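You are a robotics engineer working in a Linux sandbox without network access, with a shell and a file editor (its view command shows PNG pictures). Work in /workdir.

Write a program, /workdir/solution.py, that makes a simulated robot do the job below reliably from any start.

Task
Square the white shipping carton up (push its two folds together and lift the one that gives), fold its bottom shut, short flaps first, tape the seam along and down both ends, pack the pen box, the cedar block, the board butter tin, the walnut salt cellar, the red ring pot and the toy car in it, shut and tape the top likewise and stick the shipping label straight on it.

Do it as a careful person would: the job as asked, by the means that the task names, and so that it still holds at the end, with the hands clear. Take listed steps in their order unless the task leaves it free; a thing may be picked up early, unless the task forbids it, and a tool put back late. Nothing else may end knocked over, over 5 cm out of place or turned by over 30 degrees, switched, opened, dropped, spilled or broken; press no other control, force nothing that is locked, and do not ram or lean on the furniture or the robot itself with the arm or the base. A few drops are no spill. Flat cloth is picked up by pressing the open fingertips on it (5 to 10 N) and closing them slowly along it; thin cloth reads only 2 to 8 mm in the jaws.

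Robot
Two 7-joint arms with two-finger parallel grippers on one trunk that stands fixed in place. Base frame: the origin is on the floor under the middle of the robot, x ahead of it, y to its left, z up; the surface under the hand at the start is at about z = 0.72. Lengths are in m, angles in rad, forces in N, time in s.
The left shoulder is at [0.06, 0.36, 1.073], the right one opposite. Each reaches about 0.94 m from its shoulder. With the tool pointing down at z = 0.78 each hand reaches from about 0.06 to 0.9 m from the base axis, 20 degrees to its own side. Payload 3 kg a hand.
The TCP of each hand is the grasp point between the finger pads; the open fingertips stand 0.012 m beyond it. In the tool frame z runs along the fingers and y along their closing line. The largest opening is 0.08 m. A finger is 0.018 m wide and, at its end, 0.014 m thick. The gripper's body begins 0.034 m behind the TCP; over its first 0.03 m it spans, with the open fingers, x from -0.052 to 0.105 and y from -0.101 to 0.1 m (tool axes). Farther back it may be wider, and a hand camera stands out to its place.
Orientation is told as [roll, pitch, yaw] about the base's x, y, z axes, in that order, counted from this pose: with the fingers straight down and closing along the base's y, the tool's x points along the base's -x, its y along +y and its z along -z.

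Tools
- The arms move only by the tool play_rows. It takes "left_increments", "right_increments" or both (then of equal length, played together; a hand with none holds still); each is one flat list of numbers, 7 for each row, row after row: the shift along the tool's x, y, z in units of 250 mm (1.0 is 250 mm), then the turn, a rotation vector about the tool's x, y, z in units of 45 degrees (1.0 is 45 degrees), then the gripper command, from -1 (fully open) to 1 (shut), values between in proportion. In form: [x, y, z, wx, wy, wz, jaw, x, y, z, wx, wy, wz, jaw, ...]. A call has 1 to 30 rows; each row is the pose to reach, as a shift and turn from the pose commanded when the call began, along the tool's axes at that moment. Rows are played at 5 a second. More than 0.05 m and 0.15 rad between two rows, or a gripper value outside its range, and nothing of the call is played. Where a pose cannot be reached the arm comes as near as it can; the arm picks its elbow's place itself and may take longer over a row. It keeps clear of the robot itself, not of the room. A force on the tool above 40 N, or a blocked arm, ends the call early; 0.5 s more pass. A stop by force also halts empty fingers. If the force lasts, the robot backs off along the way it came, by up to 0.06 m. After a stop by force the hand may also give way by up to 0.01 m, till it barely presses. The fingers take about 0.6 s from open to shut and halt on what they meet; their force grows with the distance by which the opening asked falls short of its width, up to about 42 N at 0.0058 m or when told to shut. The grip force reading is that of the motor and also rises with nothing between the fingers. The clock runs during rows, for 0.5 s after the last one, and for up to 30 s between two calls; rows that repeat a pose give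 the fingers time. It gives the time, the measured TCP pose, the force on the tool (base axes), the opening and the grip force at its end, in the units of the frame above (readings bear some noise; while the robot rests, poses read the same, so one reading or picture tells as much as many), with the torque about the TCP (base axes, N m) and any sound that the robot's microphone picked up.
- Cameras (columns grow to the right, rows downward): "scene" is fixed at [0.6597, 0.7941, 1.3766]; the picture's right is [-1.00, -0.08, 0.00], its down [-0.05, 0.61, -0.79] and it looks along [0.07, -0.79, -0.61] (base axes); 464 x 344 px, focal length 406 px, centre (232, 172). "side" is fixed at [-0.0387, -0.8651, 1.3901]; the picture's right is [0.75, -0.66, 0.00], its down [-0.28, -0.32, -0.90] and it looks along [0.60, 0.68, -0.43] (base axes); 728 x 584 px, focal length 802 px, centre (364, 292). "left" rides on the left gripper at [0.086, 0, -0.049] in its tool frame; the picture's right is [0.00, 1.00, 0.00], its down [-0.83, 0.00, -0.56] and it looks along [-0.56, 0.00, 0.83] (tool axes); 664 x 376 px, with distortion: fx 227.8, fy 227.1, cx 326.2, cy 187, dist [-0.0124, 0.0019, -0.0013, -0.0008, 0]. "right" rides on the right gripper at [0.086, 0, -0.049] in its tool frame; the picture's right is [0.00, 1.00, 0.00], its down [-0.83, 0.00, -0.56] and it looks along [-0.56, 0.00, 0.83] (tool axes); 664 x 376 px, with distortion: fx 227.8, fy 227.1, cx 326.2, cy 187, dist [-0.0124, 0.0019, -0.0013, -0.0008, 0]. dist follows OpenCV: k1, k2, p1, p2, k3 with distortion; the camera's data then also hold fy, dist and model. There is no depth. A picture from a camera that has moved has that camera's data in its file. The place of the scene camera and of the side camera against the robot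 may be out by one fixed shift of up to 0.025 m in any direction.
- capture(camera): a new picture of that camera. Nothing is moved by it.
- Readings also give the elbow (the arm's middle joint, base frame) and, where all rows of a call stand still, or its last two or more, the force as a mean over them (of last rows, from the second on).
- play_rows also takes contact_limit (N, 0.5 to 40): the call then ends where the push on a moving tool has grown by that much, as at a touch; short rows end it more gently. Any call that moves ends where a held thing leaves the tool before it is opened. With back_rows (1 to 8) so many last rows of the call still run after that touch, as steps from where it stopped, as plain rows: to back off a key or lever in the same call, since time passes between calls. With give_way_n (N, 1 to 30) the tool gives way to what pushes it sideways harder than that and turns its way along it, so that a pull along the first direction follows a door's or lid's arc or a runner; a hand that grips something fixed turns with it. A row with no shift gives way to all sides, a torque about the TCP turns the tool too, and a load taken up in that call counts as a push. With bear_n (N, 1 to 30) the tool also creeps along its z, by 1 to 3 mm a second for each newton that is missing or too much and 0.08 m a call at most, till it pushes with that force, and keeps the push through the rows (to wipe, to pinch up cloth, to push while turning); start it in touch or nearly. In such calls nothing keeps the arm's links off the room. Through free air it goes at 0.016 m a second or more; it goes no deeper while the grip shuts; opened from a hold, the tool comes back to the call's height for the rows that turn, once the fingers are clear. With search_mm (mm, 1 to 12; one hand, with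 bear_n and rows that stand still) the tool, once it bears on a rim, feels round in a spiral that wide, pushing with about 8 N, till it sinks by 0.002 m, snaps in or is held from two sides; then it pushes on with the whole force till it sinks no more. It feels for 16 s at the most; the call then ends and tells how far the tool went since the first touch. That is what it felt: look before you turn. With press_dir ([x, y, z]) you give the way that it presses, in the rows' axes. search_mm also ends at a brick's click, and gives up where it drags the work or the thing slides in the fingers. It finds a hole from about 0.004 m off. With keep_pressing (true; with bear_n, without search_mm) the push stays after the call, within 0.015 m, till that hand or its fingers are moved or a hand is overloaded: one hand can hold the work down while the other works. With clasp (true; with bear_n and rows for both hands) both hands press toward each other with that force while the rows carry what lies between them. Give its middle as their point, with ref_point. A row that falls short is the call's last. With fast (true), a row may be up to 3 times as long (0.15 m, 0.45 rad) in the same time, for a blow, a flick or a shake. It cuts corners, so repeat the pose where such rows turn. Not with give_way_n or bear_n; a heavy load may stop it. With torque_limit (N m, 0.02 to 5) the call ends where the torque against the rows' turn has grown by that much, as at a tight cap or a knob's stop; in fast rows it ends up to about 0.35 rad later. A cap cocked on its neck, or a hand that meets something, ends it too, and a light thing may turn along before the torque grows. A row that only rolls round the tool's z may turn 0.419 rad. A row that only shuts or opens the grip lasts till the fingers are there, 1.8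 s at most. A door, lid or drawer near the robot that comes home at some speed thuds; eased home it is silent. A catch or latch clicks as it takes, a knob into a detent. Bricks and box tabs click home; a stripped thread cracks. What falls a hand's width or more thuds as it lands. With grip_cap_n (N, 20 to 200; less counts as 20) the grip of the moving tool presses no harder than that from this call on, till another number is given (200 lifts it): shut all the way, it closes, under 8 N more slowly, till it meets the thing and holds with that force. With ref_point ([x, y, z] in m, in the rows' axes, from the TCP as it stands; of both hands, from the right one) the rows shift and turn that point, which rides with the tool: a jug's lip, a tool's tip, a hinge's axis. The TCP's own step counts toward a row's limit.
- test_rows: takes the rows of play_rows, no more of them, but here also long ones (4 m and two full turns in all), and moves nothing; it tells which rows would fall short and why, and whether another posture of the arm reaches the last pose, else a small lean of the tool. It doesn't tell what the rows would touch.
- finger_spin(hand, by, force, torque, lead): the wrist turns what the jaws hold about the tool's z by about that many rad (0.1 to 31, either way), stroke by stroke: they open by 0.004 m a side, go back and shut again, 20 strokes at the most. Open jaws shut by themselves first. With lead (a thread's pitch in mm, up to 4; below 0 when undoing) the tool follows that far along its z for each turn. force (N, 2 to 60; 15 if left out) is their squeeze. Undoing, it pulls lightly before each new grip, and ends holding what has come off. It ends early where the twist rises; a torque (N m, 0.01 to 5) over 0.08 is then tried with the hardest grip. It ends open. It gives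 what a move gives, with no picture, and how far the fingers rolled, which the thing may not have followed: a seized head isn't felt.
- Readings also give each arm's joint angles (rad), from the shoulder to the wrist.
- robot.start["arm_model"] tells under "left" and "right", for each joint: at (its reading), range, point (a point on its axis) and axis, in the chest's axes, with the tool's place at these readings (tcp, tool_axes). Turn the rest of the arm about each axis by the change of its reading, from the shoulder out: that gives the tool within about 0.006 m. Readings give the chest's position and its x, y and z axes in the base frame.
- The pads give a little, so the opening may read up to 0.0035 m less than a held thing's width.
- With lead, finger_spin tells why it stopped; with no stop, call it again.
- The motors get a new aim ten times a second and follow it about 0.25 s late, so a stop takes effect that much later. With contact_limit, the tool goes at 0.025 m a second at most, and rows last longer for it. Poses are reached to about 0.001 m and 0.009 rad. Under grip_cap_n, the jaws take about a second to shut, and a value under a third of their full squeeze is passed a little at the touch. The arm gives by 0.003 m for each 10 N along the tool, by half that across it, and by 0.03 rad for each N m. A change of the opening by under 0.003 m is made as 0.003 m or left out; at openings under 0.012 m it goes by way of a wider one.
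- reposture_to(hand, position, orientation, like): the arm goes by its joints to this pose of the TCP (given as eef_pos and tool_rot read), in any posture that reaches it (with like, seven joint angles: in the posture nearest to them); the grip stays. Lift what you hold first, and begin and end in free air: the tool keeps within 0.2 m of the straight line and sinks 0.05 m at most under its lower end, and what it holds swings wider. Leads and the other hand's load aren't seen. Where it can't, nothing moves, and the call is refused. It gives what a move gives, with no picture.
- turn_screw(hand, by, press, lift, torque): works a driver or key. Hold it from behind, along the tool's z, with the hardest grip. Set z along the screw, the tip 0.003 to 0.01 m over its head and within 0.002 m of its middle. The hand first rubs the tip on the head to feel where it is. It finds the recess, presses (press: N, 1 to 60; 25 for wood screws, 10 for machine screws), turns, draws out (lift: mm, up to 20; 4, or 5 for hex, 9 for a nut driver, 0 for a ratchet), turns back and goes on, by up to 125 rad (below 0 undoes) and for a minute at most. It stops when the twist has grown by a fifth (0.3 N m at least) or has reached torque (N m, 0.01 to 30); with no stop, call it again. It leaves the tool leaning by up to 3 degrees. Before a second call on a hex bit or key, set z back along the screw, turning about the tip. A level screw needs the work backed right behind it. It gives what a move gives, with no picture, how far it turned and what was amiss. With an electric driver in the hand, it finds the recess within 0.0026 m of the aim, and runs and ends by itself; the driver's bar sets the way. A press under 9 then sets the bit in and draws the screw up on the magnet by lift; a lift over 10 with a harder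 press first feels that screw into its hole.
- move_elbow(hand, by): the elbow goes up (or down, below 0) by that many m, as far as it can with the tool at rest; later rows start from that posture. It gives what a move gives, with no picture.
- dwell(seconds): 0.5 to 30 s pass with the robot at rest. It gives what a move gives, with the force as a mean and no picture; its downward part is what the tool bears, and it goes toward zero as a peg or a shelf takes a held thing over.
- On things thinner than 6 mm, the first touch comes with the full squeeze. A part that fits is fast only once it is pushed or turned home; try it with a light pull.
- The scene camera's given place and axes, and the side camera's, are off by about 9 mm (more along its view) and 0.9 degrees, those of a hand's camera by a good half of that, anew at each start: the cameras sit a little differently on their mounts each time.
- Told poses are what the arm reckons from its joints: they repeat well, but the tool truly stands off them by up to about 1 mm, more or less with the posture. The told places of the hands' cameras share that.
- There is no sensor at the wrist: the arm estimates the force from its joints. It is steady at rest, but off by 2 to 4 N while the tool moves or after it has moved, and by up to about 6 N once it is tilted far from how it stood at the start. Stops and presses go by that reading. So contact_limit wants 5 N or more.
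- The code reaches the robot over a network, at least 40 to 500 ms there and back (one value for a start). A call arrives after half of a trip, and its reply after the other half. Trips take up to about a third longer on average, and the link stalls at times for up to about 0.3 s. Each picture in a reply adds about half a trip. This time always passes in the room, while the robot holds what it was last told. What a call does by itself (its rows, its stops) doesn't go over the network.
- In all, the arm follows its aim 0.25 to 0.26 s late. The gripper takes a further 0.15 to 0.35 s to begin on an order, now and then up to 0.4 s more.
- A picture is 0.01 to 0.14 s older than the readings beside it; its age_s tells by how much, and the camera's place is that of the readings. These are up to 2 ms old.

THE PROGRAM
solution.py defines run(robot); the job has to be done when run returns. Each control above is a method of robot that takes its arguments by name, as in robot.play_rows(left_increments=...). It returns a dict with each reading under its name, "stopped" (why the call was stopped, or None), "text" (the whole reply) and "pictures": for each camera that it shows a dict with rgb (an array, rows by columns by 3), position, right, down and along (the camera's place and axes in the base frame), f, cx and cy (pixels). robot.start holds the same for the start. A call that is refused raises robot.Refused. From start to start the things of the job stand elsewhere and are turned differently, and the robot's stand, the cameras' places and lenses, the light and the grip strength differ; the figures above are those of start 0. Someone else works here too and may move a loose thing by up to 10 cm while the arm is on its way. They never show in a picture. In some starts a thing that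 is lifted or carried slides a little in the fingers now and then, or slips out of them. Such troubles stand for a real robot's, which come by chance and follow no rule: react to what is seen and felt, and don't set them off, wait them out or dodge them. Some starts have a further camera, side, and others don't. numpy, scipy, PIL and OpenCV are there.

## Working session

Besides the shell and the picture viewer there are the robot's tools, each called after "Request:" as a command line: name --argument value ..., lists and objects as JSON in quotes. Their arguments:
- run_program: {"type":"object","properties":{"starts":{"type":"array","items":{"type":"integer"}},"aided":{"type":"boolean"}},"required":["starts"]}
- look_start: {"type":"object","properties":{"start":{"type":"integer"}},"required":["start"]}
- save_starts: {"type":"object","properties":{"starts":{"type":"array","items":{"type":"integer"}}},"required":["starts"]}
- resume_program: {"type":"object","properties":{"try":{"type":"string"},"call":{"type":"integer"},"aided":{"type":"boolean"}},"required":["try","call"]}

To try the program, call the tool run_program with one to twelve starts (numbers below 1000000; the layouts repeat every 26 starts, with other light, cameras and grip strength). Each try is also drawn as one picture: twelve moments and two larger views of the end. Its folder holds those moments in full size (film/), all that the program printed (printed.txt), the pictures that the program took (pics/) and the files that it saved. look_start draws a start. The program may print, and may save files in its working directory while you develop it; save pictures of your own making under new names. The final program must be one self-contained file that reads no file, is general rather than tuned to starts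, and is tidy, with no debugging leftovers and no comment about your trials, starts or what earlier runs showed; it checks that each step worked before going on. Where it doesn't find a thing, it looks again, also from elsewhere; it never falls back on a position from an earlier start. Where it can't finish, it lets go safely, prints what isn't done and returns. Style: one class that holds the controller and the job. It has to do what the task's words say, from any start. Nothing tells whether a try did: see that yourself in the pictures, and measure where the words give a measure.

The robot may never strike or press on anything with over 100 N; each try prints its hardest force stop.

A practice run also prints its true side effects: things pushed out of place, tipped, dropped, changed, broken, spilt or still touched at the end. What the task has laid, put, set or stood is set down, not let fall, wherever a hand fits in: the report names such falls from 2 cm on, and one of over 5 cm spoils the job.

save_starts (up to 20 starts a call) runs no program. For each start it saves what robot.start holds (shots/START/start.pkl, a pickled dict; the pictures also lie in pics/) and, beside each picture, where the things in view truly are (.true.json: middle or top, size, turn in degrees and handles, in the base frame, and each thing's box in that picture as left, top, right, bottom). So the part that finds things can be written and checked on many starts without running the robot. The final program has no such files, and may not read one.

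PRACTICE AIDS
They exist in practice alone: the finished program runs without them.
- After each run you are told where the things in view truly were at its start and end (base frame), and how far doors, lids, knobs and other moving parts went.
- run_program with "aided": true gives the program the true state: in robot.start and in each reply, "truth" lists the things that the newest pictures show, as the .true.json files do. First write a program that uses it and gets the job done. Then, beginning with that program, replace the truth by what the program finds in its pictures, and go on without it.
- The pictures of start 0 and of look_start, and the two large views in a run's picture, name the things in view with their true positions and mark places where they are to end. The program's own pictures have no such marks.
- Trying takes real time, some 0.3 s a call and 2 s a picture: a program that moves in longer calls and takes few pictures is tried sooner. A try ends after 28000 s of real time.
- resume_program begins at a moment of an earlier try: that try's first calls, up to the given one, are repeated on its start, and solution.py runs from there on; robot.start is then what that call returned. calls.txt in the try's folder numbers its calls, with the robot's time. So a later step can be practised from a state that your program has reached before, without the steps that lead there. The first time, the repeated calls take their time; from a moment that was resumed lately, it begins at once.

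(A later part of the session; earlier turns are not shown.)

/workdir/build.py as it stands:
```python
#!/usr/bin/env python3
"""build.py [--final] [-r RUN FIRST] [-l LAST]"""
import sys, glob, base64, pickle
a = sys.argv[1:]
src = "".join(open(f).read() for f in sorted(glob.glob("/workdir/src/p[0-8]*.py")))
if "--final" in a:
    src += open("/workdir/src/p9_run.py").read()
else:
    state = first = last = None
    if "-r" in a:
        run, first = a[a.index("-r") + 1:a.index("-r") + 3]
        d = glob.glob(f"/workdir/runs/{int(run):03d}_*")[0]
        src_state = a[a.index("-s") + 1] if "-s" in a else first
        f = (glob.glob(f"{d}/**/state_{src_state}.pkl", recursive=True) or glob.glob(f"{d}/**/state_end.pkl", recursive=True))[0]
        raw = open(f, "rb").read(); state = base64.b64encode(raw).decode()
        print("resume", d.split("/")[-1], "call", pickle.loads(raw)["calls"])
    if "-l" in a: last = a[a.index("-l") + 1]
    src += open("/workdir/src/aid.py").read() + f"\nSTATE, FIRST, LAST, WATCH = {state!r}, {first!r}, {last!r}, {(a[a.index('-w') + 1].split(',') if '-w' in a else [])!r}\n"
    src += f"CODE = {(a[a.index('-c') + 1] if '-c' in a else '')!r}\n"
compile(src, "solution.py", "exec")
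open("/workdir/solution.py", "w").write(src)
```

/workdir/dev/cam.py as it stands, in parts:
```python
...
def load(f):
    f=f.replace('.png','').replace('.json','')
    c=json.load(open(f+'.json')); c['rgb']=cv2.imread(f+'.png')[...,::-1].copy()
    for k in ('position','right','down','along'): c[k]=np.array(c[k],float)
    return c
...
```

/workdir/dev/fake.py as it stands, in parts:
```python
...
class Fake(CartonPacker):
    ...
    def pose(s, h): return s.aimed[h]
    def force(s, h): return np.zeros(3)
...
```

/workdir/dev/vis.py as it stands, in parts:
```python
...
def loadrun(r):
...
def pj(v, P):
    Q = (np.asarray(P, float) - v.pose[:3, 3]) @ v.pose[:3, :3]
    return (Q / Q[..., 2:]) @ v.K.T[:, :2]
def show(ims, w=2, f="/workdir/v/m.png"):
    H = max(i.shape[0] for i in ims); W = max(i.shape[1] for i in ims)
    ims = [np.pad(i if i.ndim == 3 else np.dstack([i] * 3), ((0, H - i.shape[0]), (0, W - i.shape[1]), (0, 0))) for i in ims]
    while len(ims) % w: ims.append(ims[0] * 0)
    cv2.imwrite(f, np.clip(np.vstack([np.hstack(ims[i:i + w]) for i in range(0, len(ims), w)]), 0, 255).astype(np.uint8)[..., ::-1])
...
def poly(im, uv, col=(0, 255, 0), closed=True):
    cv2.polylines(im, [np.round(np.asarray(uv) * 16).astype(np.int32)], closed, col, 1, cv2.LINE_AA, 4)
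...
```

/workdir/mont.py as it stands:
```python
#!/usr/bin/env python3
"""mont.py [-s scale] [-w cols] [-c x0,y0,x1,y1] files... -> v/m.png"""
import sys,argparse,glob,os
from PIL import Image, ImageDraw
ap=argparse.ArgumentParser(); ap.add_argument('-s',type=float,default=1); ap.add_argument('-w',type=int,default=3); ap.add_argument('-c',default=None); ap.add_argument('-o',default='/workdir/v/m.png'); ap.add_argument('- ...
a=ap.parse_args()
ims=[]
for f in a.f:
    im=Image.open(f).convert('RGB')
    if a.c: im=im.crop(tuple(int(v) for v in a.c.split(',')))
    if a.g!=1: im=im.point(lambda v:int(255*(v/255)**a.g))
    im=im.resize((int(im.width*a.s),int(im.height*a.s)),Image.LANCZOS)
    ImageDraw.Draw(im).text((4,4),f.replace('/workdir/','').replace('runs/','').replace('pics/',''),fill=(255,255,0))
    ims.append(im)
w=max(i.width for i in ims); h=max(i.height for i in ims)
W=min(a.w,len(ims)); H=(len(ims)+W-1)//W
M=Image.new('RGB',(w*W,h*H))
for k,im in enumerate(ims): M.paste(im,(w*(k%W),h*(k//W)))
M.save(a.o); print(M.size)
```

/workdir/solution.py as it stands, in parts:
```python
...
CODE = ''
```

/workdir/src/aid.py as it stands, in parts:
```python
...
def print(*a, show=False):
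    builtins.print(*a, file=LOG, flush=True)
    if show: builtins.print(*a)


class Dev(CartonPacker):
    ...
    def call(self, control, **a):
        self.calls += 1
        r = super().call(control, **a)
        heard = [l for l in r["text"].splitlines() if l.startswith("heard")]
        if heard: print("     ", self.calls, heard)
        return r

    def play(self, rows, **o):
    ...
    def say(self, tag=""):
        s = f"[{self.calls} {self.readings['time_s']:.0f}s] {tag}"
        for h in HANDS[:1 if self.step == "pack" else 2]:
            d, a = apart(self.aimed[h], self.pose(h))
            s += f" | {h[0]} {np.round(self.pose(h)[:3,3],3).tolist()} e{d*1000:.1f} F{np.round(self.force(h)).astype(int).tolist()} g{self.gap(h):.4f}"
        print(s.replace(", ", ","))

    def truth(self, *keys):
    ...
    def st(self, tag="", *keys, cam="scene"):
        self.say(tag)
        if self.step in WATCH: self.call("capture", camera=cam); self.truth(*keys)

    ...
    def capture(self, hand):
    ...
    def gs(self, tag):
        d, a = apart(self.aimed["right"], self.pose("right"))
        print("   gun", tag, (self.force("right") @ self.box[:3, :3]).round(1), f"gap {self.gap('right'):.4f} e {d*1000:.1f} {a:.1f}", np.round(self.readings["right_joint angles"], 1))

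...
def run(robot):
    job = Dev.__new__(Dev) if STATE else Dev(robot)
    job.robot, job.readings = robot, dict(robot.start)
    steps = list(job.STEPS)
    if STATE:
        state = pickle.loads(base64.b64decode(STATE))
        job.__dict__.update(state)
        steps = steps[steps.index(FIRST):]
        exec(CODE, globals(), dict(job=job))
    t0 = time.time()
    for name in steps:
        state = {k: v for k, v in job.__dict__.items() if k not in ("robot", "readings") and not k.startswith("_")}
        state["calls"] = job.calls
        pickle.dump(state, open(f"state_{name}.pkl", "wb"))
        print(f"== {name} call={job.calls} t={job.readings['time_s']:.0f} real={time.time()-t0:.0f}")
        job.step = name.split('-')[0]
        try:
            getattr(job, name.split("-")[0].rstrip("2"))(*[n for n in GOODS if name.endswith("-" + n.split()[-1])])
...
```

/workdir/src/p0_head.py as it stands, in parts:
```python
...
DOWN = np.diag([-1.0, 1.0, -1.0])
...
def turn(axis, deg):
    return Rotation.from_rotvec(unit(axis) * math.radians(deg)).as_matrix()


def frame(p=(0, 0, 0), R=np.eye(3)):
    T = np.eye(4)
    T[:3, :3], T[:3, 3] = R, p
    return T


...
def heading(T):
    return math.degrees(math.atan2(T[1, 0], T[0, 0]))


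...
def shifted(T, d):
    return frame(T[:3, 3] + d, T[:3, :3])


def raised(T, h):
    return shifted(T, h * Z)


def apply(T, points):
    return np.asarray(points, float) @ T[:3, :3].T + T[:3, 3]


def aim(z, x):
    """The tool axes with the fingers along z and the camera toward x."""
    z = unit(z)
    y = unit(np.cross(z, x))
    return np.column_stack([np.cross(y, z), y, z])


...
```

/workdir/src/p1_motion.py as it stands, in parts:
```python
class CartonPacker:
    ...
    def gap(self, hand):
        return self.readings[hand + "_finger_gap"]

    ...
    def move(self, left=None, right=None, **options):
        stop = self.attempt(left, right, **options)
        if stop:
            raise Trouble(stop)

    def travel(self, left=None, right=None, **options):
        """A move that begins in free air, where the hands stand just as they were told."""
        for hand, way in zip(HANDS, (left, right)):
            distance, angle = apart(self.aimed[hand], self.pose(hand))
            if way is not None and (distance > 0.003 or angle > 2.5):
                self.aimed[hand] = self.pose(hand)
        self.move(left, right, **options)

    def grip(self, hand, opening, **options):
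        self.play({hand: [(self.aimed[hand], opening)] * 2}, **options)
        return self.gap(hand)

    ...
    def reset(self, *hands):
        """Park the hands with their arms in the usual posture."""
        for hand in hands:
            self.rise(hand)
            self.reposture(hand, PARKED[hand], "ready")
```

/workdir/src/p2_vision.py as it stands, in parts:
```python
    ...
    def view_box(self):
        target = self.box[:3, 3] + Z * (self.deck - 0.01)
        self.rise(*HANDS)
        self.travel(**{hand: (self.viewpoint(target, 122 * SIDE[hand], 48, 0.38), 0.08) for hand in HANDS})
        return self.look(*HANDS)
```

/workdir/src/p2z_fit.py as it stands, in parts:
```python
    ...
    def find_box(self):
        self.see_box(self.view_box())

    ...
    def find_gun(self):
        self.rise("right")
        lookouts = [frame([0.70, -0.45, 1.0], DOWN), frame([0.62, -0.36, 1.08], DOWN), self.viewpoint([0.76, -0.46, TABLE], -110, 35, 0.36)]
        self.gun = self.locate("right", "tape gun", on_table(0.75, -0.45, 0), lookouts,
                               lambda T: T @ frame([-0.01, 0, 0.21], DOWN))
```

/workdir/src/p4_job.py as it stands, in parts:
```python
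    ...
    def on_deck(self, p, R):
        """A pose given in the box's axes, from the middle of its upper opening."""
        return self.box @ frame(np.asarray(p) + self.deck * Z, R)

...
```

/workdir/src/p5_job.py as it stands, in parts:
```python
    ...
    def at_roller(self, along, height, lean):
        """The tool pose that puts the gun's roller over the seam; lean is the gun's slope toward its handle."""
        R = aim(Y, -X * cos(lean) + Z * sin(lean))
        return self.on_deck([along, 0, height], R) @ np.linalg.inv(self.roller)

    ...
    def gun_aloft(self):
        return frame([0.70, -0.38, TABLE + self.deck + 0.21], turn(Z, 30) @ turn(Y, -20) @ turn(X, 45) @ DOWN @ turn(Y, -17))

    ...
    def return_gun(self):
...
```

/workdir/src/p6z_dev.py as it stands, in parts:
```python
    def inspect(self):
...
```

```bash
cd /workdir; python - <<'E'
import re
s=open('build.py').read()
s=s.replace('''    src += f"CODE = {(a[a.index('-c') + 1] if '-c' in a else '')!r}\\n"''','''    code = a[a.index('-c') + 1] if '-c' in a else open(a[a.index('-x') + 1]).read() if '-x' in a else ''
    src += f"CODE, ONLY = {code!r}, {'-x' in a}\\n"''')
open('build.py','w').write(s)
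s=open('src/aid.py').read()
s=s.replace("        exec(CODE, globals(), dict(job=job))\n","        exec(CODE, {**globals(), 'job': job, 'self': job})\n        if ONLY: return\n")
s=s.replace('''        print("   gun", tag, (self.force("right") @ self.box[:3, :3]).round(1), f"gap {self.gap('right'):.4f} e {d*1000:.1f} {a:.1f}", np.round(self.readings["right_joint angles"], 1))''',
'''        E = np.linalg.inv(self.box); A, P = E @ self.aimed["right"], E @ self.pose("right")
        w = Rotation.from_matrix(P[:3, :3] @ A[:3, :3].T).as_rotvec(degrees=True)
        print("   gun", tag, (self.force("right") @ self.box[:3, :3]).round(1), "Ty", round(float(self.readings["right_wrist_torque"] @ self.box[:3, 1]), 2), f"gap {self.gap('right'):.4f} G{self.readings['right_grip_force']:.0f} e", ((P - A)[:3, 3] * 1000).round(1), w.round(1))''')
open('src/aid.py','w').write(s)
E
mkdir -p exp; cat > exp/t1.py <<'E'
def run(*st, **o):
    self.move(right=[self.at_roller(*s) for s in st], **o); self.play({"right": [(self.aimed["right"], 0)]}); self.gs(st[-1])
tab=-0.055
self.capture("right")
self.move(right=[self.gun_aloft(), self.at_roller(0.15, 0.04, 84), self.at_roller(0.147, tab, 95)], twist=6)
self.gs("pre"); self.capture("right"); self.call("capture", camera="scene"); self.truth("gun")
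for u in np.arange(0.138, 0.1119, -0.003):
    run((round(u,3), tab, 95), pace=0.004)
self.capture("right"); self.call("capture", camera="scene"); self.truth("gun")
for h in np.arange(-0.05, -0.0199, 0.005):
    run((0.114, round(h,3), 95), pace=0.004)
self.capture("right"); self.call("capture", camera="scene"); self.truth("gun")
E
python build.py -r 57 run_tape -x exp/t1.py; sed -i 's|d = glob.glob(f"/workdir/runs/{int(run):03d}_\*")\[0\]|d = glob.glob(f"/workdir/runs/{int(run.split(\x27:\x27)[0]):03d}_start" + (run.split(\x27:\x27)[1] if \x27:\x27 in run else \x27*\x27))[0]|' build.py; python build.py -r 57:4 run_tape -x exp/t1.py
```

```text
resume 057_start4 call 117Traceback (most recent call last):
  File "/workdir/build.py", line 14, in <module>
    f = (glob.glob(f"{d}/**/state_{src_state}.pkl", recursive=True) or glob.glob(f"{d}/**/state_end.pkl", recursive=True))[0]
        ~~~~~~~~~~~~~~~~~~~~~~~~~~~~~~~~~~~~~~~~~~~~~~~~~~~~~~~~~~~~~~~~~~~~~~~~~~~~~~~~~~~~~~~~~~~~~~~~~~~~~~~~~~~~~~~~~~^^^
IndexError: list index out of range
```

Request:
resume_program --try "057_start4" --call 117 --aided true

```text
start 4: the program ran to its end; ended at 268 s after 41 calls; force stops 0; side effects: wj carton back bottom is still touched; wj carton front bottom is still touched; wj gun is still touched; picture: runs/058_start4/film.png
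truly, at the start (base frame, m): white shipping carton middle [0.721, -0.053, 0.722], turned -92.0 degrees; pen box middle [0.887, 0.225, 0.747], turned -89.0 degrees; white shipping carton inside top [0.677, -0.051, 0.808], turned -92.0 degrees; cedar block middle [0.72, 0.181, 0.746], turned -93.0 degrees; board butter tin middle [0.805, 0.273, 0.748], turned -90.0 degrees; walnut salt cellar middle [0.805, 0.179, 0.753], turned -90.0 degrees; red ring pot middle [0.72, 0.275, 0.752], turned -90.0 degrees; toy car middle [0.645, 0.225, 0.752], turned -86.0 degrees; shipping label middle [0.951, -0.301, 0.795], turned -86.0 degrees; white shipping carton back bottom flap middle [0.621, -0.218, 0.732], turned to 0.0 degrees (shut 90.0, open 0.0); white shipping carton right bottom flap middle [0.623, -0.254, 0.725], turned to -0.0 degrees (shut 90.0, open 0.0); white shipping carton front bottom flap middle [0.628, -0.049, 0.722], turned to 0.0 degrees (shut 90.0, open 0.0); white shipping carton left bottom flap middle [0.633, -0.014, 0.729], turned to 0.0 degrees (shut 90.0, open 0.0); white shipping carton back wall middle [0.714, -0.222, 0.732], turned to 178.0 degrees (shut 90.0, open 0.0); white shipping carton right wall middle [0.713, -0.258, 0.725], turned to 2.0 degrees (shut 90.0, open 0.0); white shipping carton left wall middle [0.723, -0.018, 0.729], turned to 2.0 degrees (shut 90.0, open 0.0)
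truly, at the end (base frame, m): white shipping carton middle [0.661, -0.166, 0.856], turned -11.0 degrees; pen box middle [0.887, 0.225, 0.747], turned -89.0 degrees; white shipping carton inside top [0.678, -0.081, 0.901], turned -11.0 degrees; cedar block middle [0.72, 0.181, 0.746], turned -93.0 degrees; board butter tin middle [0.805, 0.273, 0.748], turned -90.0 degrees; walnut salt cellar middle [0.805, 0.179, 0.753], turned -90.0 degrees; red ring pot middle [0.72, 0.275, 0.752], turned -90.0 degrees; toy car middle [0.645, 0.225, 0.752], turned -86.0 degrees; shipping label middle [0.951, -0.301, 0.795], turned -86.0 degrees; white shipping carton left bottom flap middle [0.601, -0.066, 0.903], turned to 89.7 degrees (shut 90.0, open 0.0); red tape gun middle [0.857, -0.117, 1.023], turned 15.0 degrees; white shipping carton left wall middle [0.559, -0.058, 0.856], turned to 89.8 degrees (shut 90.0, open 0.0); white shipping carton front bottom flap middle [0.67, -0.124, 0.907], turned to 90.0 degrees (shut 90.0, open 0.0); white shipping carton back bottom flap middle [0.687, -0.038, 0.907], turned to 90.0 degrees (shut 90.0, open 0.0); white shipping carton back wall middle [0.695, 0.004, 0.856], turned to 90.2 degrees (shut 90.0, open 0.0); white shipping carton right bottom flap middle [0.755, -0.096, 0.903], turned to 89.7 degrees (shut 90.0, open 0.0)
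truly, parts that move: white shipping carton back bottom flap turns from 90 (shut) to 0 (open) degrees: 0 at the start, -0.3 to 90.1 on the way, 90 at the end; white shipping carton right bottom flap turns from 90 (shut) to 0 (open) degrees: -0 at the start, -0 to 123.9 on the way, 89.7 at the end; white shipping carton front bottom flap turns from 90 (shut) to 0 (open) degrees: 0 at the start, -0.3 to 90 on the way, 90 at the end; white shipping carton left bottom flap turns from 90 (shut) to 0 (open) degrees: 0 at the start, -0.2 to 122.7 on the way, 89.7 at the end; white shipping carton back wall turns from 90 (shut) to 0 (open) degrees: 178 at the start, 45 to 178 on the way, 90.2 at the end; white shipping carton right wall turns from 90 (shut) to 0 (open) degrees: 2 at the start, 2 to 135 on the way, 89.7 at the end; white shipping carton left wall turns from 90 (shut) to 0 (open) degrees: 2 at the start, 2 to 90.4 on the way, 89.8 at the end; white shipping carton right top flap turns from 90 (shut) to 0 (open) degrees: -0 at the start, -0 to -0 on the way, -0 at the end
```

```bash
cd /workdir; cat runs/058_start4/log.txt | cut -c1-200 | sed 's/np.float64//'; ls runs/058_start4/pics/*.png; python mont.py -w 2 $(ls runs/058_start4/pics/*right.png | tail -4)
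```

```text
   gun pre [ 0.8 -0.5 -2.6] Ty 0.22 gap 0.0221 G22 e [-0.6  0.2  2.2] [ 0.1 -0.3  0.2]
      T: C [0.662, -0.167, 0.856] y-11.0 t90; red tape gun [0.885, -0.121, 0.987] y155.0 t91
   gun ((0.138), -0.055, 95) [ 2.   0.1 -2.1] Ty 0.36 gap 0.0221 G23 e [ 0.4 -0.4 -0.4] [-0.  -0.2  0.1]
   gun ((0.135), -0.055, 95) [ 0.9  0.6 -2.1] Ty 0.26 gap 0.0221 G23 e [ 0.1  0.2 -0.4] [-0.  -0.2  0.1]
   gun ((0.132), -0.055, 95) [ 3.5  0.1 -2.7] Ty -0.21 gap 0.0221 G22 e [ 0.5 -0.9 -0.1] [-0.1 -0.9 -0. ]
   gun ((0.129), -0.055, 95) [ 4.4  0.  -3.3] Ty -0.57 gap 0.0221 G22 e [ 1.  -0.8  0.5] [ 0. -1. -0.]
   gun ((0.126), -0.055, 95) [ 4.6  1.1 -1.5] Ty -0.56 gap 0.0224 G22 e [ 1.3 -1.3 -0.6] [ 0.  -1.1 -0.3]
   gun ((0.123), -0.055, 95) [ 5.4 -0.7 -2. ] Ty -0.58 gap 0.0224 G22 e [ 1.4 -1.  -0.2] [ 0.1 -1.2 -0.3]
   gun ((0.12), -0.055, 95) [ 6.9  0.3 -3.4] Ty -0.62 gap 0.0228 G22 e [ 1.8 -1.4  0.1] [ 0.1 -1.2 -0.3]
   gun ((0.117), -0.055, 95) [ 6.3  0.5 -2.3] Ty -0.67 gap 0.0231 G22 e [ 1.9 -1.6 -0.7] [ 0.1 -1.3 -0.3]
   gun ((0.114), -0.055, 95) [ 6.2  0.4 -3.3] Ty -0.64 gap 0.0234 G22 e [ 1.5 -1.1  0.2] [ 0.1 -1.3 -0.2]
      T: C [0.661, -0.166, 0.856] y-11.0 t90; red tape gun [0.857, -0.117, 0.988] y26.0 t91
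   gun (0.114, (-0.05), 95) [ 5.5  0.1 -3.4] Ty -0.6 gap 0.0238 G22 e [ 1.6 -1.2 -0.4] [-0.  -1.2 -0.2]
   gun (0.114, (-0.045), 95) [ 3.9  0.4 -4.6] Ty -0.52 gap 0.0238 G22 e [ 1.8 -0.9 -0.8] [-0.1 -1.1 -0.2]
      147 ['heard: rip']
   gun (0.114, (-0.04), 95) [ 3.8  1.1 -4.1] Ty -0.47 gap 0.0238 G22 e [ 1.7 -1.4 -0.9] [ 0.  -1.1 -0.2]
   gun (0.114, (-0.035), 95) [ 4.3  0.9 -3. ] Ty -0.41 gap 0.0238 G22 e [ 1.5 -0.9 -0.3] [-0.1 -1.1 -0.2]
      151 ['heard: rip']
   gun (0.114, (-0.03), 95) [ 3.7  0.7 -2.9] Ty -0.55 gap 0.0238 G22 e [ 1.4 -1.  -0.2] [ 0.  -1.1 -0.3]
   gun (0.114, (-0.025), 95) [ 5.5  2.3 -4. ] Ty -0.58 gap 0.0238 G22 e [ 1.4 -0.9 -0.7] [ 0.  -1.1 -0.3]
   gun (0.114, (-0.02), 95) [ 4.2  1.1 -3.6] Ty -0.47 gap 0.0238 G22 e [ 1.5 -0.9 -0.1] [-0.1 -1.1 -0.2]
      T: C [0.661, -0.166, 0.856] y-11.0 t90; red tape gun [0.857, -0.117, 1.023] y15.0 t91
runs/058_start4/pics/147_right.png
runs/058_start4/pics/151_right.png
runs/058_start4/pics/152_scene.png
runs/058_start4/pics/172_right.png
runs/058_start4/pics/173_scene.png
runs/058_start4/pics/188_right.png
runs/058_start4/pics/190_scene.png
(1328, 752)
```

View /workdir/v/m.png

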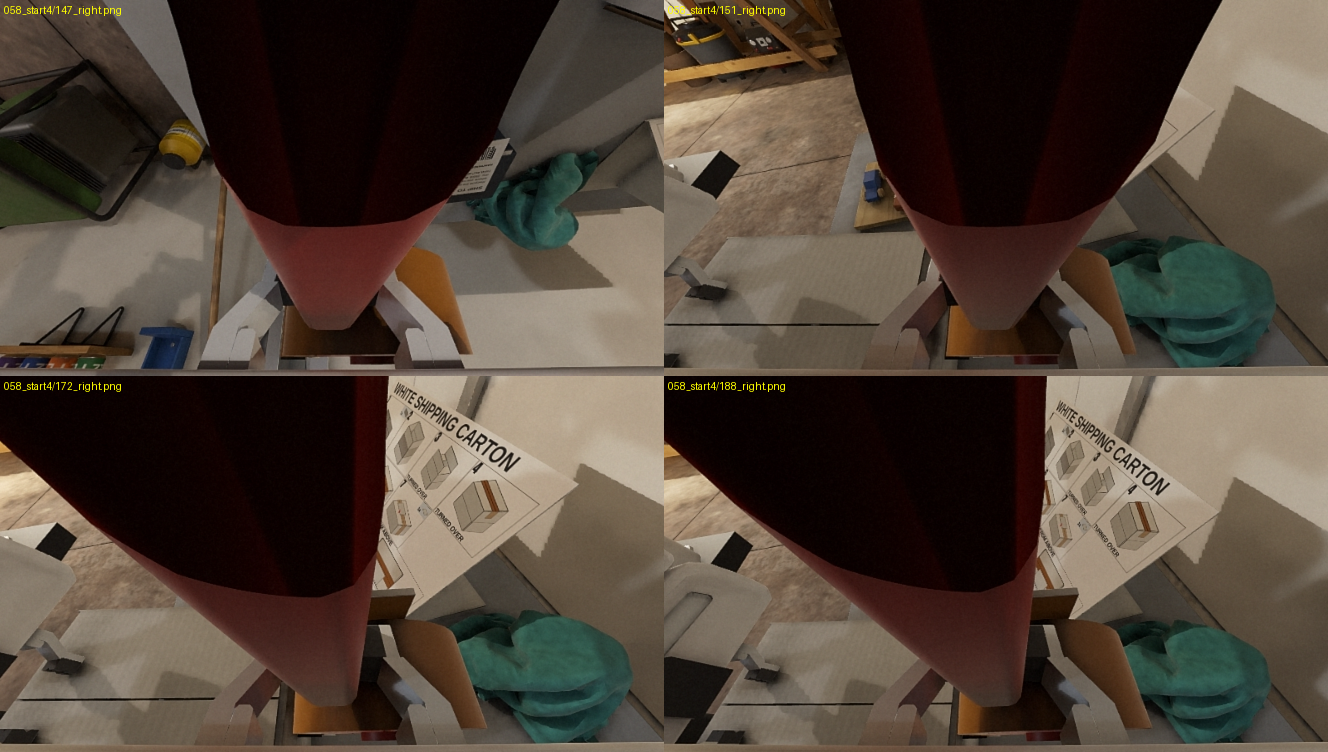

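```bash
cd /workdir; python - <<'E'
import pickle
d=pickle.load(open('shots/4/start.pkl','rb'))
print([k for k in d]); print(d.get('text','')[:1500])
E
grep -rhoE "grip_force[^,]{0,20}|G[0-9]+" runs/0[0-4]*/printed.txt | sort | uniq -c | sort -rn | head; for s in 0 2 3 4 5 6 9 10; do grep -E "gun \(0.05" runs/057_start$s/log.txt | cut -c1-75; done; grep -E "gun \(0.05" runs/0[45]*_start1/log.txt runs/0[345]*_start1*/printed.txt | cut -c1-110 | tail -5
```

```text
['stopped', 'text', 'time_s', 'left_eef_pos', 'left_tool_rot', 'left_wrist_force', 'left_wrist_torque', 'left_finger_gap', 'left_grip_force', 'left_joint angles', 'left_elbow', 'right_eef_pos', 'right_tool_rot', 'right_wrist_force', 'right_wrist_torque', 'right_finger_gap', 'right_grip_force', 'right_joint angles', 'right_elbow', 'chest position', 'chest axes', 'pictures', 'arm_model']
time_s: 0.0
left_eef_pos: [0.5416, 0.2737, 1.0359]
left_tool_rot: [0.0, 0.002, 0.002]
left_wrist_force: [0.0, 0.0, 0.0]
left_wrist_torque: [0.0, 0.0, 0.0]
left_finger_gap: 0.0799
left_grip_force: 0.0
left_joint angles: [0.093, -0.131, 0.084, 2.316, 0.014, 0.958, 0.168]
left_elbow: [0.099, 0.3491, 1.3971]
right_eef_pos: [0.5646, -0.1476, 1.0364]
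right_tool_rot: [0.0, 0.0, 0.002]
right_wrist_force: [0.0, 0.0, 0.0]
right_wrist_torque: [0.0, 0.0, 0.0]
right_finger_gap: 0.0799
right_grip_force: 0.0
right_joint angles: [0.319, 0.035, 0.08, 2.119, -0.003, 0.99, 0.4]
right_elbow: [0.146, -0.325, 1.386]
chest position: [0.0, 0.0001, 1.0732]
chest axes: [[1.0, 0.0004, 0.0], [-0.0004, 1.0, 0.0], [0.0, 0.0, 1.0]]
      2 grip_force: 0.0
      2 grip_force'
   gun (0.05, 0.01, 80) [2.1 0.1 5.3] gap 0.0220 e 2.9 0.5 [-0.   0.4  0.3 
   gun (0.05, 0.01, 80) [2.  2.6 1.2] gap 0.0220 e 3.3 0.3 [-0.3  0.4  0.6 
   gun (0.05, 0.01, 80) [3.3 4.3 0.6] gap 0.0220 e 2.9 0.2 [-0.5  0.7  0.9 
   gun (0.05, 0.01, 80) [ 2.6 -1.3  8.6] gap 0.0250 e 5.3 1.5 [0.  0.4 0.2 
   gun (0.05, 0.01, 80) [ 3.1 -1.   8.9] gap 0.0233 e 5.1 1.0 [-0.6  0.8  1
   gun (0.05, 0.01, 80) [0.7 0.7 8.9] gap 0.0251 e 4.8 1.0 [-0.1  0.4  0.3 
   gun (0.05, 0.01, 80) [2.1 1.1 8.6] gap 0.0261 e 3.2 1.1 [-0.6  0.8  1.  
   gun (0.05, 0.01, 80) [ 3.2  2.6 11.1] gap 0.0221 e 6.3 0.9 [-0.1  0.4  0
   gun (0.05, 0.01, 80) [0.7 2.5 8.9] gap 0.0221 e 5.4 0.4 [-0.6  0.8  1.1 
   gun (0.05, 0.01, 80) [2.  2.4 8.8] gap 0.0220 e 4.7 0.4 [0.  0.4 0.2 1.8
   gun (0.05, 0.01, 80) [2.7 1.6 8.8] gap 0.0220 e 4.6 0.5 [-0.6  0.7  1.  
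   gun (0.05, 0.01, 80) [-0.9  0.5  6.7] gap 0.0220 e 3.4 0.2 [-0.2  0.4  0
   gun (0.05, 0.01, 80) [ 0.  -1.1  5.1] gap 0.0220 e 2.6 0.2 [-0.6  0.8  1
   gun (0.05, 0.01, 80) [1.6 1.9 5.2] gap 0.0253 e 4.8 1.1 [-0.2  0.4  0.4 
   gun (0.05, 0.01, 80) [0.8 0.6 9.6] gap 0.0246 e 4.5 0.8 [-0.6  0.7  1.  
runs/045_start1/printed.txt:   gun (0.05, 0.01, 80) [ 4.4 -2.3  4.4] gap 0.0220 e 4.0 0.3 [-0.1  0.4  0.4  1.7
runs/055_start1/printed.txt:   gun (0.05, 0.01, 80) [ 2.3 -0.9  5. ] gap 0.0220 e 4.8 0.3 [0.  0.5 0.2 1.8 1.6
runs/056_start1/printed.txt:   gun (0.05, 0.01, 80) [ 2.2 -1.   5.1] gap 0.0220 e 5.1 0.3 [0.  0.5 0.2 1.8 1.6grep: runs/0[45]*_start1/log.txt: No such file or directory
```

```bash
cd /workdir/dev; cat > gunview.py <<'E'
from vis import *
job, out = loadrun("057_start4")
o = [o for o in out if o["step"] == "take_gun"]
print(len(o), job.gun[:3,3], heading(job.gun))
ims=[]
for z in (0.029,):
  for q in o[-2:]:
    v=q["view"]; res=.0005
    a,b=np.meshgrid(np.arange(-0.06,0.22,res), np.arange(0.1,-0.07,-res))
    uv=pj(v, apply(job.gun, np.dstack([a,b,a*0+z]))).astype(np.float32)
    im=(cv2.remap(v.rgb,uv[...,0],uv[...,1],cv2.INTER_CUBIC)*1.5).clip(0,255).astype(np.uint8)
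    P=lambda x,y:((x+.06)/res,(0.1-y)/res)
    for s in (1,-1): poly(im,[P(x,s*y) for x,y in ((-.009,.011),(.009,.011),(.009,.025),(-.009,.025))])
    ims.append(im)
im=cv2.imread(sorted(glob.glob('/workdir/runs/058_start4/pics/*scene.png'))[-2])[...,::-1]
ims.append(cv2.resize(im[20:150,130:340],None,fx=2.6,fy=2.6,interpolation=cv2.INTER_CUBIC))
ims.append(cv2.resize(o[-1]["view"].rgb[120:350,200:500],None,fx=1.5,fy=1.5,interpolation=cv2.INTER_CUBIC))
show(ims,2)
E
python gunview.py
```

```text
2 [ 0.7747 -0.4875  0.72  ] -9.249999999999998
```

View /workdir/v/m.png

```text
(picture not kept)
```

```bash
cd /workdir; cat > exp/t2.py <<'E'
def run(*st, **o):
    self.move(right=[self.at_roller(*s) for s in st], **o); self.play({"right": [(self.aimed["right"], 0)]}); self.gs(tuple(round(float(v),3) for v in st[-1]))
tab=-0.075
for off in (-0.004, 0.008, 0.011):
    print("OFFSET", off)
    self.find_gun()
    K = DOWN @ turn(Y, -17)
    first = self.gun @ frame([min(off, 0), 0, 0.029], K)
    grasp = self.gun @ frame([off, 0, 0.029], K)
    self.travel(right=[(raised(first, 0.25), 0.06), raised(first, 0.06)])
    self.move(right=first, pace=0.012)
    self.grip("right", 0.027)
    self.move(right=grasp, pace=0.002); self.say("fwd")
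    self.grip("right", 0, grip_cap_n=200); self.capture("right")
    self.move(right=raised(grasp, 0.02), pace=0.004)
    self.move(right=raised(grasp, 0.25), pace=0.025)
    self.gun_rest = grasp
    self.roller = frame(R=turn(Y, 17)) @ frame([-0.1745 + min(off, 0.006), -0.0335, 0])
    self.move(right=[self.gun_aloft(), self.at_roller(0.15, 0.04, 84), self.at_roller(0.147, -0.055, 95)], twist=6)
    self.gs("pre"); self.capture("right")
    for u in (0.132, 0.128, 0.124, 0.12, 0.116, 0.112):
        run((u, -0.055, 95), pace=0.004)
    self.capture("right")
    run((0.15, -0.055, 95), pace=0.004); self.capture("right")
    self.move(right=[self.at_roller(0.15, 0.04, 84), self.gun_aloft(), raised(self.gun_rest, 0.2), raised(self.gun_rest, 0.02)], twist=7)
    self.move(right=self.gun_rest, pace=0.004)
    self.grip("right", 0.055)
    self.move(right=raised(self.gun_rest, 0.05), pace=0.012)
    self.reset("right")
E
python build.py -r 57:4 take_gun -x exp/t2.py
```

```text
resume 057_start4 call 105
```

Request:
resume_program --try "057_start4" --call 105 --aided true

```text
start 4: the program ran to its end; ended at 397 s after 123 calls; force stops 0; side effects: wj carton back bottom is still touched; wj carton front bottom is still touched; picture: runs/059_start4/film.png
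truly, at the start (base frame, m): white shipping carton middle [0.721, -0.053, 0.722], turned -92.0 degrees; pen box middle [0.887, 0.225, 0.747], turned -89.0 degrees; white shipping carton inside top [0.677, -0.051, 0.808], turned -92.0 degrees; cedar block middle [0.72, 0.181, 0.746], turned -93.0 degrees; board butter tin middle [0.805, 0.273, 0.748], turned -90.0 degrees; walnut salt cellar middle [0.805, 0.179, 0.753], turned -90.0 degrees; red ring pot middle [0.72, 0.275, 0.752], turned -90.0 degrees; toy car middle [0.645, 0.225, 0.752], turned -86.0 degrees; shipping label middle [0.951, -0.301, 0.795], turned -86.0 degrees; white shipping carton back bottom flap middle [0.621, -0.218, 0.732], turned to 0.0 degrees (shut 90.0, open 0.0); white shipping carton right bottom flap middle [0.623, -0.254, 0.725], turned to -0.0 degrees (shut 90.0, open 0.0); white shipping carton front bottom flap middle [0.628, -0.049, 0.722], turned to 0.0 degrees (shut 90.0, open 0.0); white shipping carton left bottom flap middle [0.633, -0.014, 0.729], turned to 0.0 degrees (shut 90.0, open 0.0); white shipping carton back wall middle [0.714, -0.222, 0.732], turned to 178.0 degrees (shut 90.0, open 0.0); white shipping carton right wall middle [0.713, -0.258, 0.725], turned to 2.0 degrees (shut 90.0, open 0.0); white shipping carton left wall middle [0.723, -0.018, 0.729], turned to 2.0 degrees (shut 90.0, open 0.0)
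truly, at the end (base frame, m): white shipping carton middle [0.661, -0.167, 0.856], turned -11.0 degrees; pen box middle [0.887, 0.225, 0.747], turned -89.0 degrees; white shipping carton inside top [0.678, -0.082, 0.901], turned -11.0 degrees; cedar block middle [0.72, 0.181, 0.746], turned -93.0 degrees; board butter tin middle [0.805, 0.273, 0.748], turned -90.0 degrees; walnut salt cellar middle [0.805, 0.179, 0.753], turned -90.0 degrees; red ring pot middle [0.72, 0.275, 0.752], turned -90.0 degrees; toy car middle [0.645, 0.225, 0.752], turned -86.0 degrees; shipping label middle [0.951, -0.301, 0.795], turned -86.0 degrees; white shipping carton left bottom flap middle [0.601, -0.066, 0.903], turned to 89.7 degrees (shut 90.0, open 0.0); white shipping carton left wall middle [0.558, -0.058, 0.856], turned to 89.8 degrees (shut 90.0, open 0.0); white shipping carton front bottom flap middle [0.669, -0.124, 0.907], turned to 89.9 degrees (shut 90.0, open 0.0); white shipping carton back bottom flap middle [0.686, -0.039, 0.907], turned to 90.0 degrees (shut 90.0, open 0.0); white shipping carton back wall middle [0.695, 0.004, 0.856], turned to 90.2 degrees (shut 90.0, open 0.0); white shipping carton right bottom flap middle [0.755, -0.097, 0.903], turned to 89.7 degrees (shut 90.0, open 0.0); white shipping carton left top flap middle [0.558, -0.058, 0.767], turned to 0.0 degrees (shut 90.0, open 0.0)
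truly, parts that move: white shipping carton back bottom flap turns from 90 (shut) to 0 (open) degrees: 0 at the start, -0.3 to 90.1 on the way, 90 at the end; white shipping carton right bottom flap turns from 90 (shut) to 0 (open) degrees: -0 at the start, -0 to 123.9 on the way, 89.7 at the end; white shipping carton front bottom flap turns from 90 (shut) to 0 (open) degrees: 0 at the start, -0.3 to 90 on the way, 89.9 at the end; white shipping carton left bottom flap turns from 90 (shut) to 0 (open) degrees: 0 at the start, -0.2 to 122.7 on the way, 89.7 at the end; white shipping carton back wall turns from 90 (shut) to 0 (open) degrees: 178 at the start, 45 to 178 on the way, 90.2 at the end; white shipping carton right wall turns from 90 (shut) to 0 (open) degrees: 2 at the start, 2 to 135 on the way, 89.7 at the end; white shipping carton left wall turns from 90 (shut) to 0 (open) degrees: 2 at the start, 2 to 90.4 on the way, 89.8 at the end; white shipping carton right top flap turns from 90 (shut) to 0 (open) degrees: -0 at the start, -0 to -0 on the way, -0 at the end
```

```bash
cd /workdir; d=$(ls -d runs/* | tail -1); cat $d/log.txt | cut -c1-170
```

```text
OFFSET -0.004
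   spot tape gun 0.94 [ 0.7657 -0.4852] -9.2 None
[116 225s] fwd | l [0.6,-0.066,0.923] e3.6 F[-2,-1,8] g0.0413 | r [0.762,-0.485,0.749] e0.3 F[0,0,1] g0.0271
   gun pre [ 0.2 -0.4 -1.8] Ty 0.11 gap 0.0221 G23 e [-0.6 -0.2  0.8] [ 0.  -0.3  0.2]
   gun (0.132, -0.055, 95.0) [ 2.7  0.7 -2.9] Ty -0.22 gap 0.0221 G22 e [ 0.8 -0.  -0.5] [-0.2 -0.7 -0.1]
   gun (0.128, -0.055, 95.0) [ 4.4 -0.5 -3.8] Ty -0.34 gap 0.0221 G23 e [ 0.8 -0.4 -0.1] [-0.1 -1.2 -0.1]
   gun (0.124, -0.055, 95.0) [ 3.7  1.4 -1.7] Ty -0.44 gap 0.0224 G23 e [ 0.8 -0.6  0.6] [-0.  -1.3 -0.1]
   gun (0.12, -0.055, 95.0) [ 5.4  0.6 -1.8] Ty -0.5 gap 0.0228 G22 e [ 1.7 -0.4  0.4] [-0.  -1.3 -0.2]
   gun (0.116, -0.055, 95.0) [ 6.1  2.1 -2.7] Ty -0.49 gap 0.0231 G22 e [ 1.9 -0.6  0.2] [-0.  -1.3 -0.1]
   gun (0.112, -0.055, 95.0) [ 6.2  1.1 -2.6] Ty -0.52 gap 0.0238 G22 e [ 1.3 -0.9 -0.1] [-0.  -1.4 -0.1]
   gun (0.15, -0.055, 95.0) [ 0.8  0.7 -2.9] Ty 0.13 gap 0.0221 G22 e [-0.2  0.1  0.2] [-0.1  0.1  0.1]
OFFSET 0.008
   spot tape gun 0.94 [ 0.768  -0.4853] -9.2 None
[157 287s] fwd | l [0.6,-0.066,0.922] e3.5 F[-1,0,6] g0.0416 | r [0.776,-0.486,0.749] e0.2 F[-1,0,1] g0.0271
   gun pre [ 1.  -0.4 -1.9] Ty 0.08 gap 0.0221 G22 e [-0.3 -0.3  2.1] [ 0.2 -0.4  0.1]
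   gun (0.132, -0.055, 95.0) [ 2.7 -0.3 -2.4] Ty -0.24 gap 0.0221 G22 e [ 0.7 -0.4  0.4] [-0.3 -0.8 -0. ]
   gun (0.128, -0.055, 95.0) [ 5.5  0.1 -3.3] Ty -0.36 gap 0.0221 G22 e [ 1.5 -0.2  1.1] [-0.3 -1.2 -0. ]
   gun (0.124, -0.055, 95.0) [ 6.3  1.1 -2.7] Ty -0.49 gap 0.0224 G22 e [ 1.9 -0.7  0.2] [-0.2 -1.4 -0. ]
   gun (0.12, -0.055, 95.0) [ 6.9  1.1 -2.2] Ty -0.61 gap 0.0224 G22 e [ 1.6 -0.2  0.9] [-0.2 -1.7 -0.2]
   gun (0.116, -0.055, 95.0) [ 7.1  0.6 -3.3] Ty -0.72 gap 0.0231 G22 e [ 2.  -0.4  1.2] [-0.1 -1.8 -0.1]
   gun (0.112, -0.055, 95.0) [ 7.2  0.1 -2.7] Ty -0.69 gap 0.0234 G22 e [ 1.6 -0.6  0.9] [-0.1 -1.8 -0.2]
   gun (0.15, -0.055, 95.0) [-0.5  0.2 -3.2] Ty 0.14 gap 0.0221 G21 e [-0.5  0.1  0.5] [-0.1  0.1  0.1]
OFFSET 0.011
   spot tape gun 0.94 [ 0.7733 -0.486 ] -9.2 None
[198 349s] fwd | l [0.599,-0.066,0.922] e3.4 F[-2,-1,8] g0.0416 | r [0.784,-0.488,0.75] e0.6 F[-1,0,0] g0.0271
   gun pre [ 0.3  0.9 -3.2] Ty 0.23 gap 0.0221 G22 e [ 0.1 -0.   2.2] [ 0.1 -0.2  0. ]
   gun (0.132, -0.055, 95.0) [ 3.6 -0.  -2. ] Ty 0.05 gap 0.0221 G22 e [ 0.6 -0.4 -0.3] [-0.1 -0.8 -0. ]
   gun (0.128, -0.055, 95.0) [ 4.8  0.7 -3.3] Ty -0.24 gap 0.0221 G22 e [ 1.5 -0.3  0.3] [-0.  -1.3 -0.2]
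   gun (0.124, -0.055, 95.0) [ 6.1  1.6 -2.6] Ty -0.48 gap 0.0224 G22 e [ 1.8 -0.6  0.6] [ 0.1 -1.7 -0.3]
   gun (0.12, -0.055, 95.0) [ 6.9  0.7 -1.8] Ty -0.59 gap 0.0224 G22 e [ 1.7 -0.7  0.9] [ 0.1 -1.8 -0.3]
   gun (0.116, -0.055, 95.0) [ 7.1  0.4 -2.1] Ty -0.58 gap 0.0228 G22 e [ 2.  -0.8  0.8] [ 0.1 -1.9 -0.3]
   gun (0.112, -0.055, 95.0) [ 6.3  0.9 -4.3] Ty -0.47 gap 0.0234 G22 e [ 2.5 -0.9  1.2] [ 0.1 -1.8 -0.3]
   gun (0.15, -0.055, 95.0) [ 0.5 -1.1 -2.6] Ty 0.1 gap 0.0221 G22 e [-0.1 -0.  -0. ] [-0.1  0.   0.1]
```

```bash
cd /workdir; cat > exp/t3.py <<'E'
def run(*st, **o):
    self.move(right=[self.at_roller(*s) for s in st], **o); self.gs(tuple(round(float(v),3) for v in st[-1]))
self.find_gun()
K = DOWN @ turn(Y, -17)
first = self.gun @ frame([0, 0, 0.029], K)
grasp = self.gun @ frame([0.008, 0, 0.029], K)
self.travel(right=[(raised(first, 0.25), 0.06), raised(first, 0.06)])
self.move(right=first, pace=0.012)
self.grip("right", 0.027)
self.move(right=grasp, pace=0.002)
self.grip("right", 0, grip_cap_n=200)
self.move(right=raised(grasp, 0.02), pace=0.004)
self.move(right=raised(grasp, 0.25), pace=0.025)
self.gun_rest = grasp
self.roller = frame(R=turn(Y, 17)) @ frame([-0.1688, -0.0335, 0])
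tab = -0.052
self.move(right=[self.gun_aloft(), self.at_roller(0.15, 0.04, 84), self.at_roller(0.147, tab, 95)], twist=6)
self.gs("pre")
run((0.122, tab, 95), pace=0.004)
for h in (-0.04, -0.03, -0.02, -0.01, -0.004): run((0.122, h, 95), pace=0.004)
run((0.125, 0.004, 92), pace=0.003, twist=3)
run((0.122, 0.009, 86), pace=0.003, twist=3)
run((0.112, 0.0105, 80), pace=0.003, twist=3)
run((0.05, 0.0105, 80), pace=0.005)
aside = self.on_deck([0, 0.068, 0.0095], turn(X, -40) @ aim(-Z, Y))
v = self.box[:3, 1]
self.move(left=raised(self.aimed["left"], 0.03), pace=0.01)
self.move(left=[(shifted(self.aimed["left"], 0.1 * v + 0.03 * Z), 0.06), shifted(aside, 0.06 * v + 0.04 * Z), raised(aside, 0.02)])
self.move(left=aside, pace=0.005)
run((0.03, 0.0105, 80), pace=0.005)
run((0.03, 0.0135, 80), pace=0.005)
for u in (0.01, -0.01, -0.03): run((u, 0.0135, 80), pace=0.005)
run((-0.03, 0.0105, 80), pace=0.005)
run((-0.07, 0.0105, 80), pace=0.005)
run((-0.117, 0.0105, 75), pace=0.005)
for s in ((-0.124, 0.0085, 60), (-0.131, 0.003, 40), (-0.1325, -0.004, 22), (-0.131, -0.012, 20), (-0.131, -0.022, 20), (-0.131, -0.032, 20), (-0.131, -0.042, 20), (-0.131, -0.052, 20)):
    run(s, pace=0.004, twist=4.5)
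for lean in (36, 44, 48, 52, 56, 60): run((-0.131, tab, lean), twist=3)
run((-0.17, tab, 52), pace=0.005)
self.return_gun()
self.inspect()
self.find_box() if False else self.view_box()
E
python build.py -r 57:4 take_gun -x exp/t3.py
```

```text
resume 057_start4 call 105
```

Request:
resume_program --try "057_start4" --call 105

```text
start 4: the program ran to its end; ended at 353 s after 76 calls; force stops 0; side effects: none; picture: runs/060_start4/film.png
truly, at the start (base frame, m): white shipping carton middle [0.721, -0.053, 0.722], turned -92.0 degrees; pen box middle [0.887, 0.225, 0.747], turned -89.0 degrees; white shipping carton inside top [0.677, -0.051, 0.808], turned -92.0 degrees; cedar block middle [0.72, 0.181, 0.746], turned -93.0 degrees; board butter tin middle [0.805, 0.273, 0.748], turned -90.0 degrees; walnut salt cellar middle [0.805, 0.179, 0.753], turned -90.0 degrees; red ring pot middle [0.72, 0.275, 0.752], turned -90.0 degrees; toy car middle [0.645, 0.225, 0.752], turned -86.0 degrees; shipping label middle [0.951, -0.301, 0.795], turned -86.0 degrees; white shipping carton back bottom flap middle [0.621, -0.218, 0.732], turned to 0.0 degrees (shut 90.0, open 0.0); white shipping carton right bottom flap middle [0.623, -0.254, 0.725], turned to -0.0 degrees (shut 90.0, open 0.0); white shipping carton front bottom flap middle [0.628, -0.049, 0.722], turned to 0.0 degrees (shut 90.0, open 0.0); white shipping carton left bottom flap middle [0.633, -0.014, 0.729], turned to 0.0 degrees (shut 90.0, open 0.0); white shipping carton back wall middle [0.714, -0.222, 0.732], turned to 178.0 degrees (shut 90.0, open 0.0); white shipping carton right wall middle [0.713, -0.258, 0.725], turned to 2.0 degrees (shut 90.0, open 0.0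); white shipping carton left wall middle [0.723, -0.018, 0.729], turned to 2.0 degrees (shut 90.0, open 0.0)
truly, at the end (base frame, m): white shipping carton middle [0.661, -0.166, 0.856], turned -11.0 degrees; pen box middle [0.887, 0.225, 0.747], turned -89.0 degrees; white shipping carton inside top [0.678, -0.081, 0.901], turned -11.0 degrees; cedar block middle [0.72, 0.181, 0.746], turned -93.0 degrees; board butter tin middle [0.805, 0.273, 0.748], turned -90.0 degrees; walnut salt cellar middle [0.805, 0.179, 0.753], turned -90.0 degrees; red ring pot middle [0.72, 0.275, 0.752], turned -90.0 degrees; toy car middle [0.645, 0.225, 0.752], turned -86.0 degrees; shipping label middle [0.951, -0.301, 0.795], turned -86.0 degrees; white shipping carton front bottom flap middle [0.669, -0.123, 0.907], turned to 90.1 degrees (shut 90.0, open 0.0); white shipping carton left bottom flap middle [0.601, -0.065, 0.903], turned to 90.0 degrees (shut 90.0, open 0.0); white shipping carton back bottom flap middle [0.686, -0.038, 0.907], turned to 90.3 degrees (shut 90.0, open 0.0); white shipping carton left wall middle [0.558, -0.057, 0.856], turned to 89.9 degrees (shut 90.0, open 0.0); white shipping carton back wall middle [0.695, 0.005, 0.856], turned to 90.1 degrees (shut 90.0, open 0.0); white shipping carton right bottom flap middle [0.755, -0.096, 0.903], turned to 90.0 degrees (shut 90.0, open 0.0); white shipping carton right wall middle [0.797, -0.104, 0.856], turned to 89.9 degrees (shut 90.0, open 0.0)
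truly, parts that move: white shipping carton back bottom flap turns from 90 (shut) to 0 (open) degrees: 0 at the start, 0 to 90.3 on the way, 90.3 at the end; white shipping carton right bottom flap turns from 90 (shut) to 0 (open) degrees: -0 at the start, -0 to 90 on the way, 90 at the end; white shipping carton front bottom flap turns from 90 (shut) to 0 (open) degrees: 0 at the start, 0 to 90.1 on the way, 90.1 at the end; white shipping carton left bottom flap turns from 90 (shut) to 0 (open) degrees: 0 at the start, 0 to 90 on the way, 90 at the end; white shipping carton back wall turns from 90 (shut) to 0 (open) degrees: 178 at the start, 90.1 to 178 on the way, 90.1 at the end; white shipping carton right wall turns from 90 (shut) to 0 (open) degrees: 2 at the start, 2 to 89.9 on the way, 89.9 at the end; white shipping carton left wall turns from 90 (shut) to 0 (open) degrees: 2 at the start, 2 to 89.9 on the way, 89.9 at the end; white shipping carton left top flap turns from 90 (shut) to 0 (open) degrees: 0 at the start, 0 to 0 on the way, 0 at the end
```

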